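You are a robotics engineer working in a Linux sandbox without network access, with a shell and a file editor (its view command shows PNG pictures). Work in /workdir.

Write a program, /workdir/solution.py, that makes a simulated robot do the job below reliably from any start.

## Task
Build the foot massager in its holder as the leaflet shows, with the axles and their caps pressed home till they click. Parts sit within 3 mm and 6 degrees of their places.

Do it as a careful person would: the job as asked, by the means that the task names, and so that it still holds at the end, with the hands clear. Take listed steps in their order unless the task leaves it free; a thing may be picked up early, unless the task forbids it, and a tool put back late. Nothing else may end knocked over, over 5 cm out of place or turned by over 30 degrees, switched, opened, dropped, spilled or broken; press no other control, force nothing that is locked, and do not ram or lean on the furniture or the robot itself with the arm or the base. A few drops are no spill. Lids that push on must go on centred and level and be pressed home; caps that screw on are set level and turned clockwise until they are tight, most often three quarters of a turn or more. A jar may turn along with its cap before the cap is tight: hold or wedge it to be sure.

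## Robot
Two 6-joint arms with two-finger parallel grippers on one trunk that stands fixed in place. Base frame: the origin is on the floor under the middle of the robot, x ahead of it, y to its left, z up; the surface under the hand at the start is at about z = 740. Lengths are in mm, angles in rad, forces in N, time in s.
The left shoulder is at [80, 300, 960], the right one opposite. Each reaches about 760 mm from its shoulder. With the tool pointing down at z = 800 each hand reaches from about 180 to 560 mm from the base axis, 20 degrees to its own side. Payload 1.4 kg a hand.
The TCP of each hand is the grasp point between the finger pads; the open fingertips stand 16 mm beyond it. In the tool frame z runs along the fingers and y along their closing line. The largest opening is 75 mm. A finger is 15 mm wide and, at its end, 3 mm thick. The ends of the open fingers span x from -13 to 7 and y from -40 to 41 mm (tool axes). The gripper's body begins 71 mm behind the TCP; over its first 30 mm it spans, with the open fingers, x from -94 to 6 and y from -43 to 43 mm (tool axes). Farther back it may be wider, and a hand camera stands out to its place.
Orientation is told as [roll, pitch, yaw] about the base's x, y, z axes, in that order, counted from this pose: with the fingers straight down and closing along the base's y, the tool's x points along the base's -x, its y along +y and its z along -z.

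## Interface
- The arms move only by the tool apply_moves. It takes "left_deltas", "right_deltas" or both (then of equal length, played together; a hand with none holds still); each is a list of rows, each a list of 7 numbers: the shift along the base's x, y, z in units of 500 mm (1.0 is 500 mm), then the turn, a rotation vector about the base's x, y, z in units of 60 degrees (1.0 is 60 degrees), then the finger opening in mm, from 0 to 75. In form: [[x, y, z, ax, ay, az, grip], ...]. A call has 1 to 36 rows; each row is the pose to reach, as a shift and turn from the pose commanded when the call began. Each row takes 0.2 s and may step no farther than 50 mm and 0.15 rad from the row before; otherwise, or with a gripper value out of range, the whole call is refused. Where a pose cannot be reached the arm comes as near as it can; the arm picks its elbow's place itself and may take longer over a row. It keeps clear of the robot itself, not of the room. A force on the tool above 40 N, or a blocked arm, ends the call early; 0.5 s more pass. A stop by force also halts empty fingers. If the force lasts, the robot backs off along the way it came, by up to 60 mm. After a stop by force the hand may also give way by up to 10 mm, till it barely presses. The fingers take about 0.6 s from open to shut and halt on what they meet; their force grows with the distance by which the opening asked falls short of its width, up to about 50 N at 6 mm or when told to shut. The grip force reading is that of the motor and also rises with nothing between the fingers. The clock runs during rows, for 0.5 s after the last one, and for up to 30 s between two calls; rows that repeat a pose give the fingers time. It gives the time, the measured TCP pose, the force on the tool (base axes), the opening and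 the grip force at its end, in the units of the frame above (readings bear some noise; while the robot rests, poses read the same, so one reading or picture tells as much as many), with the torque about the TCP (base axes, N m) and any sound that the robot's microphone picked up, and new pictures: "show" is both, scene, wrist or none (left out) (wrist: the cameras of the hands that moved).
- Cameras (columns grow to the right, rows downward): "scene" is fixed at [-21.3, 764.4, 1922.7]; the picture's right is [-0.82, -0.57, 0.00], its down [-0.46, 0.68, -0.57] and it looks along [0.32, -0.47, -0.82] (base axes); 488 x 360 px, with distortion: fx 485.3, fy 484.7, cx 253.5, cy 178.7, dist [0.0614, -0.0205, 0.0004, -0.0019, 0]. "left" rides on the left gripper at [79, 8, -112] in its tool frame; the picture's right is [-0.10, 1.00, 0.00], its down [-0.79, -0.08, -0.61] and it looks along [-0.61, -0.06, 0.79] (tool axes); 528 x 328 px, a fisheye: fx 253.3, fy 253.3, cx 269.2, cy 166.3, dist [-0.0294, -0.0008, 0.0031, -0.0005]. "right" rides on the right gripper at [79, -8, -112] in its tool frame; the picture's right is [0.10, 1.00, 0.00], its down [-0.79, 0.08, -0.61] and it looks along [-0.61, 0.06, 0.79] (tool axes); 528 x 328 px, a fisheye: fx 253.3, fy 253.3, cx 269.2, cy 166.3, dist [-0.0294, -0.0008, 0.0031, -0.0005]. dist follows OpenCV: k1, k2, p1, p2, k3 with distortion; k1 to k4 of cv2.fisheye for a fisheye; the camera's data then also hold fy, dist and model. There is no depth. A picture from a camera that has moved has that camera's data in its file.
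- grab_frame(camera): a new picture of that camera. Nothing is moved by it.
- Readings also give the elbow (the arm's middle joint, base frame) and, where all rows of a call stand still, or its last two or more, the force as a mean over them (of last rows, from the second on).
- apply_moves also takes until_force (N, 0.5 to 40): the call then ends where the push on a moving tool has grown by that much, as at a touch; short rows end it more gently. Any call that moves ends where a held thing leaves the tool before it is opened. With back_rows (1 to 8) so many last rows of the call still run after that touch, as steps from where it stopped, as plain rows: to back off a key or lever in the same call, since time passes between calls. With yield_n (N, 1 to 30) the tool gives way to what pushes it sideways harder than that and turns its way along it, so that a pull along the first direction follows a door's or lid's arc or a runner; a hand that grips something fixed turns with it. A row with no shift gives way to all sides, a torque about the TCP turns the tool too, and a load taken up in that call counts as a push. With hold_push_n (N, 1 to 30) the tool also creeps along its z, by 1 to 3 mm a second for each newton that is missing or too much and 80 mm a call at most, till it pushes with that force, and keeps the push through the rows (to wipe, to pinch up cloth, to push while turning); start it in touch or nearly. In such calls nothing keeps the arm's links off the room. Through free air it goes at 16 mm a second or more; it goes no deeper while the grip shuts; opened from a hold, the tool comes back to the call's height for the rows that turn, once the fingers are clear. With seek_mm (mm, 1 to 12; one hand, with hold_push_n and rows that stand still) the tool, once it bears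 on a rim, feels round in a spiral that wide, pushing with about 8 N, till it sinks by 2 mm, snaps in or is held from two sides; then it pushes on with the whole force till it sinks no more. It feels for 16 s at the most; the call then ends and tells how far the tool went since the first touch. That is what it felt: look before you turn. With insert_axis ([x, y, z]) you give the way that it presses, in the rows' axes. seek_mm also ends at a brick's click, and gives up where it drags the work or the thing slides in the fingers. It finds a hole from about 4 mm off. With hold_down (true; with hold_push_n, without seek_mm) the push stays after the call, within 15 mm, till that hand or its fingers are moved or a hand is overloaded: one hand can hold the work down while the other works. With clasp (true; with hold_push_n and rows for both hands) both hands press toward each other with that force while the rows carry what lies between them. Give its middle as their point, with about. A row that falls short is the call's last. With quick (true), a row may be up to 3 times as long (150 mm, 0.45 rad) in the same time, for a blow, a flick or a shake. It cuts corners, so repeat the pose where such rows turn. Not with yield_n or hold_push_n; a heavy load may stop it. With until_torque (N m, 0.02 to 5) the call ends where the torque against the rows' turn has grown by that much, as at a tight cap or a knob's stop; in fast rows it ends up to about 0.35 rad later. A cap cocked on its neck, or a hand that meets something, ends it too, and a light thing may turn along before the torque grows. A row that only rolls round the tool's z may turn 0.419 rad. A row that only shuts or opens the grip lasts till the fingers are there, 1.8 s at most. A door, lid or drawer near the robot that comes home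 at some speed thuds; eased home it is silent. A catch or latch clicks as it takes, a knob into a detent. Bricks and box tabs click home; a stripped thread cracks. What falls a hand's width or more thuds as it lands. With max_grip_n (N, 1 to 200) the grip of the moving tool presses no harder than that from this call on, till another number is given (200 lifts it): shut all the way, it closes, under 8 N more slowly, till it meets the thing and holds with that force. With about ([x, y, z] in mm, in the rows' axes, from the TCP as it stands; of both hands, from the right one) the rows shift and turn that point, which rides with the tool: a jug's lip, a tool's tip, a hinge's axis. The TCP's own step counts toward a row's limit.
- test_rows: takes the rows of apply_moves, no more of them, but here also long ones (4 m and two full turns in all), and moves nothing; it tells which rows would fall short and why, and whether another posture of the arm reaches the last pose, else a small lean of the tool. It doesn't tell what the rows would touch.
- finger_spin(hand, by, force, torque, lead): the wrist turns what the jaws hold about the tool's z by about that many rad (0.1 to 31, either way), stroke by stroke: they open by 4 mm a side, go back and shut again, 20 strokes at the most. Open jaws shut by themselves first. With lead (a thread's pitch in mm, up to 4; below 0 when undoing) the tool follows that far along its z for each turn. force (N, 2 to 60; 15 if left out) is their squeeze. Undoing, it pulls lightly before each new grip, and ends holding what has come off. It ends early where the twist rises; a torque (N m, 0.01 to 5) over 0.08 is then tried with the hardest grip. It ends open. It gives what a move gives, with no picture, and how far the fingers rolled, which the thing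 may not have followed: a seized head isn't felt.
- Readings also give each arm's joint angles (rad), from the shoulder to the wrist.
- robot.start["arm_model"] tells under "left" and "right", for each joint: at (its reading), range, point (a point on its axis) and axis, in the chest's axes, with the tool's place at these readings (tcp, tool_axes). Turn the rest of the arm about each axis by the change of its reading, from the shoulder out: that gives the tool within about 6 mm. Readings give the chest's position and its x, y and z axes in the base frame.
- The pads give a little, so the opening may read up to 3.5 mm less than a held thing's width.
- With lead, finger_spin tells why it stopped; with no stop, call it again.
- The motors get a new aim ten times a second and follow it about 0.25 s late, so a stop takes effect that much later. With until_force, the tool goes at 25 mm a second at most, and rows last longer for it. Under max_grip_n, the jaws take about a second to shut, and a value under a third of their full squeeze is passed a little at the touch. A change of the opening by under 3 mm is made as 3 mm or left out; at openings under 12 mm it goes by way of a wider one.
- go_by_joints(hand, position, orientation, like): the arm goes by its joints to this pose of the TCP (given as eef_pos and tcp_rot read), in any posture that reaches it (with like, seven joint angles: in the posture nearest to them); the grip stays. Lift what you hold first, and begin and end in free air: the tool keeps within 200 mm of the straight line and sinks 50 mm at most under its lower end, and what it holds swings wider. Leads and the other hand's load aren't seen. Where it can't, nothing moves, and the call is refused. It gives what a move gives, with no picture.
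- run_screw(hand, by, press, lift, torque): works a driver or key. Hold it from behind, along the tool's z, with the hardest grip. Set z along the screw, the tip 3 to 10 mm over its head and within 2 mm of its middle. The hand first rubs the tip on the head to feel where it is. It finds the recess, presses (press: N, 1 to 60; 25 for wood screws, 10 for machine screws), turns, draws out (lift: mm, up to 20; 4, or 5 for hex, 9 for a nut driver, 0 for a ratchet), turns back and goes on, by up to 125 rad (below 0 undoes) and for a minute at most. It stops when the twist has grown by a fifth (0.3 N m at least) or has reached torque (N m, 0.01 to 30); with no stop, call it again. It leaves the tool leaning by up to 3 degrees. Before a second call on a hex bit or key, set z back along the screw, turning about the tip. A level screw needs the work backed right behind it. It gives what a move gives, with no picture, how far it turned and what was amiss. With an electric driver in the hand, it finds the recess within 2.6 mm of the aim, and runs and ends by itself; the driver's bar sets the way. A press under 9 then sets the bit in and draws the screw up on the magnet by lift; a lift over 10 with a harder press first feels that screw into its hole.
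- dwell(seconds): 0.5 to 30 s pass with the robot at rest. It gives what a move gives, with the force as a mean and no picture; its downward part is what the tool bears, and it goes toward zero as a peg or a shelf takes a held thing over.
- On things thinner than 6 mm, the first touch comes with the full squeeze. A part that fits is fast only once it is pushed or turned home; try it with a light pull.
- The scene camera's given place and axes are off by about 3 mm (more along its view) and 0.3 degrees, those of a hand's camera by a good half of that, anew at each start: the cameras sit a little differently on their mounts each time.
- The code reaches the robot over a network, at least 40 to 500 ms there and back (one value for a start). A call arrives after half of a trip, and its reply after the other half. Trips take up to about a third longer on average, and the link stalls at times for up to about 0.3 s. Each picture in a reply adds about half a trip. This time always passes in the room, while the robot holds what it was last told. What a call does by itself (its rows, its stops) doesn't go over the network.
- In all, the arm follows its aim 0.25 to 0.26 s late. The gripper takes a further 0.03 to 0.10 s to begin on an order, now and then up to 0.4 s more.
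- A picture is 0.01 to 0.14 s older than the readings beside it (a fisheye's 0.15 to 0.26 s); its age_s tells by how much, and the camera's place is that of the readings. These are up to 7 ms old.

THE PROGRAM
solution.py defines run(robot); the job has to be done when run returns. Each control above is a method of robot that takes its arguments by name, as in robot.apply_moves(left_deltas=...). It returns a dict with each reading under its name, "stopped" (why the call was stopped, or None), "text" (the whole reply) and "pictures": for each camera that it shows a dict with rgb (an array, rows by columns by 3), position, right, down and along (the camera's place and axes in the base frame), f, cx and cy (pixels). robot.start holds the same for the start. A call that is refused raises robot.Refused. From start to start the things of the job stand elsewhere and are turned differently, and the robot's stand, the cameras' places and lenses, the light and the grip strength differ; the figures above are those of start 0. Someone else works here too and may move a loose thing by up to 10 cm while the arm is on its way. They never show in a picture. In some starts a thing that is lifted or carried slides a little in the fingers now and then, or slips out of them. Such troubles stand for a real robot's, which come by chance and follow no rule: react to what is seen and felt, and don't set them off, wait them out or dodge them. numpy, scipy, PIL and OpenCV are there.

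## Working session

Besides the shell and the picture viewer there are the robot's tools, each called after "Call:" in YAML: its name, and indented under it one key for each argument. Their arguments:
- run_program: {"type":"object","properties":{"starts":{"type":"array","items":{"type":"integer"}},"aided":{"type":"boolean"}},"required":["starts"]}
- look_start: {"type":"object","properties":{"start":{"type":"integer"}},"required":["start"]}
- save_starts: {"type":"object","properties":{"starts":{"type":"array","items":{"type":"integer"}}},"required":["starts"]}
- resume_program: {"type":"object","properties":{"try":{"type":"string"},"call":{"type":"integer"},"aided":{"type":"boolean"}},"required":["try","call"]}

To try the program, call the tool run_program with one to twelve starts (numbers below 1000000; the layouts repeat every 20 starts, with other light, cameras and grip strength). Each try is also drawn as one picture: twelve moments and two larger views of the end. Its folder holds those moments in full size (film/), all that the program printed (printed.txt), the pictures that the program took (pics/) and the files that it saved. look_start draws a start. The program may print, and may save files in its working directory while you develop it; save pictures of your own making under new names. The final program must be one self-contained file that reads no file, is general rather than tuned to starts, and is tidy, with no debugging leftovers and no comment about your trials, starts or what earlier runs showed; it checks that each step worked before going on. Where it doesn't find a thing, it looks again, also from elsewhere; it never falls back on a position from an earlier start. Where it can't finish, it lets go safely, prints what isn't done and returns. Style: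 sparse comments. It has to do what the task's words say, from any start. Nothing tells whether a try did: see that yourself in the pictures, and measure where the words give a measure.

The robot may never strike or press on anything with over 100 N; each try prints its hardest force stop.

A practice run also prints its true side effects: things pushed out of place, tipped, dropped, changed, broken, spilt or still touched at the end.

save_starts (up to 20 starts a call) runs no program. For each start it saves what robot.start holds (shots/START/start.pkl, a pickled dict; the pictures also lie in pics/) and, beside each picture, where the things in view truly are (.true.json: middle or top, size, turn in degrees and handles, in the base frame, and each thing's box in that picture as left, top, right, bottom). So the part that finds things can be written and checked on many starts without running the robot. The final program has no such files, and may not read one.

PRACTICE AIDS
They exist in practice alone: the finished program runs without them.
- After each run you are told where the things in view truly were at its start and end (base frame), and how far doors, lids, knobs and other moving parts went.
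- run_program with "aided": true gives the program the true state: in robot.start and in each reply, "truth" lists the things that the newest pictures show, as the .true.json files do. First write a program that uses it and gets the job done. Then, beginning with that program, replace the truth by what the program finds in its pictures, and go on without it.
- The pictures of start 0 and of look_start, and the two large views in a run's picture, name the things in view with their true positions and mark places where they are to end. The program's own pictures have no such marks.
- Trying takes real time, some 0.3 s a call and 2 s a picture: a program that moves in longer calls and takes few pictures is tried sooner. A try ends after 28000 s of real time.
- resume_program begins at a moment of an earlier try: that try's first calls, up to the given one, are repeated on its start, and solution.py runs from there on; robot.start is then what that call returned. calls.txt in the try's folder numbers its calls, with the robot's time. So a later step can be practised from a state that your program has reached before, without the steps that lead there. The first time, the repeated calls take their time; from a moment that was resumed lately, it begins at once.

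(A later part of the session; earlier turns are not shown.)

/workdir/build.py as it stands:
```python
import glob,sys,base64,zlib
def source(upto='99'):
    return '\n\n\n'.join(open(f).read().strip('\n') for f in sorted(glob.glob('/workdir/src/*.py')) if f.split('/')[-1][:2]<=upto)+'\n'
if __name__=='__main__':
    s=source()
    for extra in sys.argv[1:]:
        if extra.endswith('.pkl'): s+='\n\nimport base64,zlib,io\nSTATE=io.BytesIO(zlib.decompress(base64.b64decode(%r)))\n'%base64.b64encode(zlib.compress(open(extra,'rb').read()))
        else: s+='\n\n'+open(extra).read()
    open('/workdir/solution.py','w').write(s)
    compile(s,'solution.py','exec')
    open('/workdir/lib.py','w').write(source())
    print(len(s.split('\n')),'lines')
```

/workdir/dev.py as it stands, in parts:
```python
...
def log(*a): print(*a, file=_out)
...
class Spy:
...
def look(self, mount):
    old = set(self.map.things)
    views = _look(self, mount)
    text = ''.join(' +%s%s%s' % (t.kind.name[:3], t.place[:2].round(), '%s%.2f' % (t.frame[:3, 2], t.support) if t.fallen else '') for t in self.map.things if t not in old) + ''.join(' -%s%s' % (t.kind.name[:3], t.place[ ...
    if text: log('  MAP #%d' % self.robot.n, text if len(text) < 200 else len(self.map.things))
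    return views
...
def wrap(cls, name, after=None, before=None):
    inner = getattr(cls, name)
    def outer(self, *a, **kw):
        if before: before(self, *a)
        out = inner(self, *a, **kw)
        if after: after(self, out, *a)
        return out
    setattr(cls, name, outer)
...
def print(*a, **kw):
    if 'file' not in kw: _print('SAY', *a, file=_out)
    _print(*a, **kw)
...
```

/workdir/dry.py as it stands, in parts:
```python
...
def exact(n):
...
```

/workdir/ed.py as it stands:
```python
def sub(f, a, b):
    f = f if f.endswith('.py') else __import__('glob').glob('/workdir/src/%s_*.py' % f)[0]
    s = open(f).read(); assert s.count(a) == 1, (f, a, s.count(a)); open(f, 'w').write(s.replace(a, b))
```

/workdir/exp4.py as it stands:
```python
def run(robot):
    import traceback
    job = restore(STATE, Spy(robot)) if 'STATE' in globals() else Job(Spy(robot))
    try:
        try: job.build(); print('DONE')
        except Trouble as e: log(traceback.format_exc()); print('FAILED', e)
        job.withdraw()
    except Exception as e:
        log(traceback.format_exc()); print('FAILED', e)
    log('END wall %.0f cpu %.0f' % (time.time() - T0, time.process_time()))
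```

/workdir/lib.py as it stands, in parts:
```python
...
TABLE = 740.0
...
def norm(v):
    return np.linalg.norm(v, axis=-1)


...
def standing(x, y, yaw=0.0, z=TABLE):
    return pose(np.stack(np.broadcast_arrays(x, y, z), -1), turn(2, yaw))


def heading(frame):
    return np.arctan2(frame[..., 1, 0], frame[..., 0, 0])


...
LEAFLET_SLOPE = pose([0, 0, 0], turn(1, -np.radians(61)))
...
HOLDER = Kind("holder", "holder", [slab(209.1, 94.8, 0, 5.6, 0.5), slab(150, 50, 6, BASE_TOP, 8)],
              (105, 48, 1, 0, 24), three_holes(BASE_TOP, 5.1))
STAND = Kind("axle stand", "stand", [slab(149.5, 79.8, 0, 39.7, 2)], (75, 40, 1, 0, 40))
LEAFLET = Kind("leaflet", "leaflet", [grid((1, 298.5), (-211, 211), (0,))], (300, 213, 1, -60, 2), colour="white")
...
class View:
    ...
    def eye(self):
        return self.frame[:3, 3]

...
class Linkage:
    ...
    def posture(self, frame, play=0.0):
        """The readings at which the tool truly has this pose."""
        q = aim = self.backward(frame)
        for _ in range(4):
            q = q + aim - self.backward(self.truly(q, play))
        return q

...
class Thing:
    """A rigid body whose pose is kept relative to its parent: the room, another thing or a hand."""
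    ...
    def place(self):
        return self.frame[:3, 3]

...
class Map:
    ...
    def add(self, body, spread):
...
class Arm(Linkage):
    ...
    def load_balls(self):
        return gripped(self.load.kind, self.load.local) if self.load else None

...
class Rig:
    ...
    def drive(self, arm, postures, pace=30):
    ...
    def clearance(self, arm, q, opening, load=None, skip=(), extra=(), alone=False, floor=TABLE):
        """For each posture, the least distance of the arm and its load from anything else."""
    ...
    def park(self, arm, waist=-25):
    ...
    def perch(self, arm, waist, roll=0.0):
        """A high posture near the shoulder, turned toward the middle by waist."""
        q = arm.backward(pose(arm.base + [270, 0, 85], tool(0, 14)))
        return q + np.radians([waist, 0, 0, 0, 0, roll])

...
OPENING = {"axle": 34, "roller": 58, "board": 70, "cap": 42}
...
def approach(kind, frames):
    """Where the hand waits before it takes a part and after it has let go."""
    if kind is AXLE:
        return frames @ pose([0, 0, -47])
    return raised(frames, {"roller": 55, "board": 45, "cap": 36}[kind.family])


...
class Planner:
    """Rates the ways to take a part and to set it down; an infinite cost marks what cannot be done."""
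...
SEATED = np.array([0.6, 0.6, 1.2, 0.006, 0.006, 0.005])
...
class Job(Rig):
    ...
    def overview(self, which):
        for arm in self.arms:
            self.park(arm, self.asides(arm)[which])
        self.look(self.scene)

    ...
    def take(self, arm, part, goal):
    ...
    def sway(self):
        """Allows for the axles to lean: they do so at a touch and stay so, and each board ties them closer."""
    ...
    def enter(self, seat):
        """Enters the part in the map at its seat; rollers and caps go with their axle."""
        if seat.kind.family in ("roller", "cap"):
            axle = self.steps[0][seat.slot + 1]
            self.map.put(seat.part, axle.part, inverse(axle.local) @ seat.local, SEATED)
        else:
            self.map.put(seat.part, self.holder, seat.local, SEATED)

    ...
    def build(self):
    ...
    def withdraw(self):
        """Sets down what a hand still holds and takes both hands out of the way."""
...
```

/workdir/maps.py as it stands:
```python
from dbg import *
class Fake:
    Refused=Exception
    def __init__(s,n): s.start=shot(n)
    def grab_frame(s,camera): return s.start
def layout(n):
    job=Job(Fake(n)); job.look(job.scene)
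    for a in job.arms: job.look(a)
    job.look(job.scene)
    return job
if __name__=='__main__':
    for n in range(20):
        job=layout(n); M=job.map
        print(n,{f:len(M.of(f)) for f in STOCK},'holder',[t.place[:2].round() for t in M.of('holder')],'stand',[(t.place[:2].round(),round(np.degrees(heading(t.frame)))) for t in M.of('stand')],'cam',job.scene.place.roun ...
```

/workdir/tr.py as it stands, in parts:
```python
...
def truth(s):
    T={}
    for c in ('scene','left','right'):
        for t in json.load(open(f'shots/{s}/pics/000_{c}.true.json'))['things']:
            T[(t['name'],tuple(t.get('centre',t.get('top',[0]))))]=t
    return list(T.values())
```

```bash
cd /workdir && cat ed.py && python3 - <<'EOF'
from ed import sub
sub('90','''        self.plan, self.failures, self.slips, self.sought = Planner(self), 0, 0, 0
''','''        self.plan, self.failures, self.slips, self.sought, self.blanks = Planner(self), 0, 0, 0, []
''')
sub('90','''        arm.grip = OPENING[kind.family]
        part.tries += 1
''','''        arm.grip = self.plan.opening(arm, part, goal)
        part.tries += 1
''')
sub('90','''        stand = part.parent
        try:
            self.take(arm, part, goal)
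        except Missing:
''','''        stand = part.parent
        # What has been missed at this place before may have toppled there.
        part.fallen |= not stand and any(norm(part.place - place) < 30 for place in self.blanks)
        try:
            self.take(arm, part, goal)
        except Missing:
            if part.kind is seat.kind:
                self.blanks.append(part.place)
''')
sub('80','''    def at_table(self, arm, kind, frame, holds, **options):
''','''    def opening(self, arm, part, goal):
        """The opening that keeps the fingers clearest both of a part on the table and of all else."""
        def room(width):
            return min(width / 2 - kind.block[1], *self.rig.clearance(arm, q, width, skip=[part], alone=True))

        kind, q = part.kind, arm.posture(np.array([goal, approach(part.kind, goal)]))
        return max((min(OPENING[kind.family] + more, 75) for more in ((0,) if part.parent else (0, 6, 12))), key=room)

    def at_table(self, arm, kind, frame, holds, **options):
''')
sub('70','''        start, load = arm.angles, arm.load_balls()
        ends = self.clearance(arm, np.array([start, goal]), arm.width, load, extra=extra, floor=TABLE + 30)
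''','''        start, load, opening = arm.angles, arm.load_balls(), max(arm.width, arm.grip)
        ends = self.clearance(arm, np.array([start, goal]), opening, load, extra=extra, floor=TABLE + 30)
''')
sub('70','''            room = (self.clearance(arm, postures, arm.width, load, extra=extra, floor=TABLE + 30) - wanted).min()
''','''            room = (self.clearance(arm, postures, opening, load, extra=extra, floor=TABLE + 30) - wanted).min()
''')
EOF
cat tr.py; cat dry.py | head -60; python3 -c "
from tr import truth
for t in truth(2): print(t)" | cut -c1-220 | head -8
```

```text
def sub(f, a, b):
    f = f if f.endswith('.py') else __import__('glob').glob('/workdir/src/%s_*.py' % f)[0]
    s = open(f).read(); assert s.count(a) == 1, (f, a, s.count(a)); open(f, 'w').write(s.replace(a, b))
import json,glob
def truth(s):
    T={}
    for c in ('scene','left','right'):
        for t in json.load(open(f'shots/{s}/pics/000_{c}.true.json'))['things']:
            T[(t['name'],tuple(t.get('centre',t.get('top',[0]))))]=t
    return list(T.values())
from maps import *
import sys,os
def exact(n):
    f='/tmp/layout%d.pkl'%n
    if not os.path.exists(f):
        M=layout(n).map
        keep=[(t.kind.name,t.frame) for t in M.things if t.kind in (HOLDER,STAND,CAP,LEAFLET)]
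        T=truth(n)
        ax=[np.array(t['centre']) for t in T if 'axle' in t['name']]
        if not M.of('stand'):
            d=ax[1]-ax[0]; keep.append((STAND.name,standing(*ax[1][:2],np.arctan2(d[1],d[0]))))
        keep+=[(t['name'],standing(*t['centre'][:2],np.radians(t['yaw']))) for t in T if 'axle' not in t['name']]
        pickle.dump(keep,open(f,'wb'))
    job=Job(Fake(n)); M=job.map
    K={k.name:k for k in (RIBBED,KNOBBED,END,RAIL,CAP,HOLDER,STAND,LEAFLET)}
    for name,frame in pickle.load(open(f,'rb')):
        t=M.add(Thing(K[name],frame),np.ones(6))
        if t.kind is STAND:
            for k in (-1,0,1): M.add(Thing(AXLE,pose([k*STAND_PITCH,0,8]),t),np.ones(6))
    job.holder=M.of('holder')[0]
    for a in job.arms:
        a.q=job.perch(a,-25); a.nudge(np.zeros(len(a.index)))
    return job
def draw(job,title=''):
    im=np.full((330,660,3),255,np.uint8)
    P=lambda p: np.rint(np.c_[330-p[:,1]/2,400-p[:,0]/2]).astype(np.int32)
    cv2.fillPoly(im,[P(np.array([[0,-440],[160,-440],[160,440],[0,440]]))],(200,200,200))
    for x in range(200,800,100): cv2.line(im,*map(tuple,P(np.array([[x,-700],[x,700]])).tolist()),(230,230,230))
    for y in range(-600,700,100): cv2.line(im,*map(tuple,P(np.array([[150,y],[800,y]])).tolist()),(230,230,230) if y else (180,180,180))
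    col={RIBBED:(0,180,220),KNOBBED:(0,60,120),END:(0,180,220),RAIL:(0,60,120),CAP:(0,0,255),HOLDER:(0,160,0),STAND:(200,0,200),LEAFLET:(255,200,200),AXLE:(0,0,0)}
    for t in sorted(job.map.things,key=lambda t:-t.kind.block[0]):
        cv2.fillPoly(im,[cv2.convexHull(P(t.hulls()[0]))],col[t.kind])
    cv2.putText(im,title,(5,25),0,.8,(0,0,0),2)
    return im
def move(job,parts,seat,now):
    arm,part,goal=job.plan.fetch(parts,seat,now)
    hold=inverse(goal)@part.frame; text=''
    room=job.clearance(arm,arm.posture(goal[None]),OPENING[part.kind.family],skip=[part],alone=True)[0]
    part.parent,part.local,arm.load=arm,hold,part
    try:
        action,end=job.plan.deliver(arm,seat,now)
        text+=arm.side[0]+('<%d>'%room if room<4 else '')
        if action=='pass':
            give,take=job.plan.meeting(arm,seat)
            hold=inverse(take)@give@hold; arm.load=None; arm=job.other(arm)
            part.parent,part.local,arm.load=arm,hold,part
            action,end=job.plan.deliver(arm,seat); text+='>'+arm.side[0]
    except Trouble:
        job.map.remove(part); raise
    finally: arm.load=None
    if action=='fit':
        c=job.plan.at_seat(arm,seat,inverse(hold)[None])[0][0]
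        if c>1.5: text+='%d'%c
        if seat.kind in PUSH:
            m=arm.might(arm.posture(end[None]))[0]
            if m<PUSH[seat.kind]-4: text+='(%d)'%m
        part.parent,part.local=job.holder,seat.local; seat.part=part
    else: part.parent,part.local=None,end@hold
    return text
def dry(n,shift=(0,0)):
{'name': 'ribbed roller', 'centre': [277.0, 190.0, 761.0], 'size': [38.0, 36.0, 42.0], 'yaw': 111.0, 'tilt': 0, 'foot_top_z': [740.0, 782.0], 'box': [515, 114, 534, 138]}
{'name': 'knobbed roller', 'centre': [214.0, -158.0, 761.0], 'size': [38.0, 36.0, 42.0], 'yaw': -95.0, 'tilt': 0, 'foot_top_z': [740.0, 782.0], 'box': [422, 37, 457, 72]}
{'name': 'ribbed roller', 'centre': [509.0, -26.0, 761.0], 'size': [38.0, 36.0, 42.0], 'yaw': -156.0, 'tilt': 0, 'foot_top_z': [740.0, 782.0], 'box': [423, 186, 444, 211]}
{'name': 'knobbed roller', 'centre': [317.0, -273.0, 761.0], 'size': [38.0, 36.0, 42.0], 'yaw': -161.0, 'tilt': 0, 'foot_top_z': [740.0, 782.0], 'box': [349, 82, 380, 114]}
{'name': 'ribbed roller', 'centre': [323.0, 265.0, 761.0], 'size': [38.0, 36.0, 42.0], 'yaw': -100.0, 'tilt': 0, 'foot_top_z': [740.0, 782.0], 'box': [520, 136, 536, 157]}
{'name': 'knobbed roller', 'centre': [291.0, -122.0, 761.0], 'size': [38.0, 36.0, 42.0], 'yaw': -23.0, 'tilt': 0, 'foot_top_z': [740.0, 782.0], 'box': [428, 86, 457, 116]}
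{'name': 'middle rail', 'centre': [242.0, -3.0, 747.0], 'size': [150.0, 50.0, 14.0], 'yaw': -91.0, 'tilt': 0, 'foot_top_z': [740.0, 754.0], 'box': [452, 62, 512, 113]}
{'name': 'knobbed roller', 'centre': [393.0, -406.0, 761.0], 'size': [38.0, 36.0, 42.0], 'yaw': -62.0, 'tilt': 0, 'foot_top_z': [740.0, 782.0], 'box': [260, 117, 284, 146]}
```

```bash
cd /workdir && cat > t45.py <<'EOF'
from dry import *
job=exact(2)
for t in job.map.things:
    if t.kind in (HOLDER,STAND,LEAFLET): print(t.kind.name,t.place.round(1),round(heading(t.frame),4))
EOF
python3 t45.py; sed -n 60,100p dry.py
```

```text
holder [379.4  52.8 740. ] 1.5772
axle stand [ 468.  -237.9  740. ] -1.4837
leaflet [610.9  97.6 740.2] 0.0457
def dry(n,shift=(0,0)):
    t0=time.process_time()
    job=exact(n); M=job.map
    for t in M.things:
        if not t.parent: t.local=shifted(t.local,np.r_[shift,0])
    if min(t.hulls()[0][:,0].min() for t in M.things)<135 or not(365<job.holder.place[0]<545 and -260<job.holder.place[1]<170): return
    out=[]
    for k in range(6):
        part=next(filter(job.plan.stranded,job.loose()),None)
        if not part: break
        at=part.place[:2].round()
        try: out.append('S%s'%at+move(job,[part],job.seat_for(part),False)+str(part.place[:2].round()))
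        except Trouble as e: out.append('S!%s'%at)
    for step in job.steps:
        for seat in step[::-1]:
            text=''
            for k in range(4):
                try:
                    parts=job.loose(seat.kind)
                    if not parts: text+='?'; break
                    if len(parts)==1:
                        o=job.plan.obstacle(parts[0],job.loose())
                        if o: text+='O'+move(job,[o],job.seat_for(o),False)+'.'
                    text+=move(job,parts,seat,True)
                    if seat.part: break
                except Trouble as e:
                    text+='!'+str(e)[:12]+str([p.place[:2].round().tolist() for p in parts]); break
            out.append(text)
        out.append('|')
    print(n,shift if any(shift) else '',' '.join(out),'%.0fs'%(time.process_time()-t0),flush=True)
if __name__=='__main__':
    for n in map(int,sys.argv[1:]): dry(n)
```

```bash
cd /workdir && cat > exp21.py <<'EOF'
# practice only: takes up try 057_start82 just after the roller toppled, with a map rebuilt by hand
def run(robot):
    import traceback
    spy = Spy(robot)
    start = dict(spy.dwell(seconds=0.5))
    start['pictures'] = {c: spy.grab_frame(camera=c)['pictures'][c] for c in ('scene', 'left', 'right')}
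    spy.start = start
    job = Job(spy); M = job.map
    for arm in job.arms: arm.adrift, arm.grip = True, float(np.clip(arm.width, 30, 75))
    job.holder = M.add(Thing(HOLDER, standing(379.4, 52.8, 1.5772)), [4, 4, .15, .002, .002, .01])
    M.add(Thing(STAND, standing(468, -237.9, -1.4837)), [6, 6, .15, .002, .002, .05]); M.racked = []
    M.add(Thing(LEAFLET, standing(610.9, 97.6, 0.0457) @ LEAFLET_SLOPE), [6, 10, 0.5, 0.002, 0.01, 0.02])
    for seat in job.seats:
        if seat.height < 140 or (seat.height == 140 and seat.slot != -1):
            seat.part = M.add(Thing(seat.kind, np.eye(4)), SEATED); job.enter(seat); seat.done = True
    job.sway()
    def survey(first):
        job.look(job.scene)
        for arm in job.arms[::-1]:
            job.park(arm)
        for arm in job.arms:
            for waist, roll in ((30, 0), (25, 70), (-15, -70), (-30, 0)):
                job.drive(arm, np.linspace(arm.angles, job.perch(arm, waist, roll), 10), 40)
                job.look(arm)
        job.overview(1)
        log('THINGS', [(t.kind.name, t.place.round().tolist()) for t in M.things if not t.parent])
    job.survey, job.clear_up = survey, lambda: None
    try:
        try: job.build(); print('DONE')
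        except Trouble as e: log(traceback.format_exc()); print('FAILED', e)
        job.withdraw()
    except Exception as e:
        log(traceback.format_exc()); print('FAILED', e)
wrap(Planner, 'opening', lambda p, o, *a: log('  opening', o))
EOF
python3 build.py dev.py exp4.py exp21.py
```

```text
2473 lines
```

Call:
resume_program:
  try: "057_start82"
  call: 665

```text
start 82: the program ran to its end; ended at 1247 s after 28 calls; force stops 0; side effects: none; picture: runs/058_start82/film.png
truly, at the start (base frame, mm): ribbed roller middle [277.0, 190.0, 761.0], turned 111.0 degrees; knobbed roller middle [214.0, -158.0, 761.0], turned -95.0 degrees; ribbed roller middle [509.0, -26.0, 761.0], turned -156.0 degrees; knobbed roller middle [317.0, -272.0, 761.0], turned -161.0 degrees; ribbed roller middle [323.0, 265.0, 761.0], turned -100.0 degrees; knobbed roller middle [291.0, -122.0, 761.0], turned -23.0 degrees; middle rail middle [242.0, -3.0, 747.0], turned -91.0 degrees; knobbed roller middle [393.0, -406.0, 761.0], turned -62.0 degrees; ribbed roller middle [498.0, 40.0, 761.0], turned -167.0 degrees; knobbed roller middle [480.0, -88.0, 761.0], turned -10.0 degrees; ribbed roller middle [278.0, -350.0, 761.0], turned -133.0 degrees; knobbed roller middle [353.0, 405.0, 761.0], turned 93.0 degrees; ribbed roller middle [354.0, 207.0, 761.0], turned -2.0 degrees; end board middle [229.0, 378.0, 749.0], turned -90.0 degrees; wooden axle middle [462.0, -192.0, 860.0], turned -85.0 degrees; wooden axle middle [466.0, -240.0, 860.0], turned -85.0 degrees
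truly, at the end (base frame, mm): ribbed roller middle [379.0, 97.0, 785.0], turned 99.0 degrees; knobbed roller middle [379.0, 50.0, 925.0], turned -20.0 degrees; ribbed roller middle [380.0, 51.0, 883.0], turned -111.0 degrees; knobbed roller middle [380.0, 3.0, 883.0], turned -158.0 degrees; ribbed roller middle [381.0, 4.0, 785.0], turned -83.0 degrees; knobbed roller middle [380.0, 51.0, 785.0], turned -5.0 degrees; middle rail middle [380.0, 50.0, 855.0], turned -89.0 degrees; knobbed roller middle [379.0, 96.0, 827.0], turned -40.0 degrees; ribbed roller middle [379.0, 51.0, 827.0], turned -158.0 degrees; knobbed roller middle [381.0, 4.0, 827.0], turned -17.0 degrees; ribbed roller middle [273.0, -353.0, 758.0], turned -90.0 degrees; knobbed roller middle [379.0, 96.0, 883.0], turned -28.0 degrees; ribbed roller middle [380.0, 96.0, 925.0], turned 21.0 degrees; end board middle [229.0, 378.0, 749.0], turned -90.0 degrees; wooden axle middle [379.0, 96.0, 862.0], turned -102.0 degrees; wooden axle middle [380.0, 50.0, 862.0], turned 4.0 degrees
FAILED Can't get local object 'run.<locals>.survey'
```

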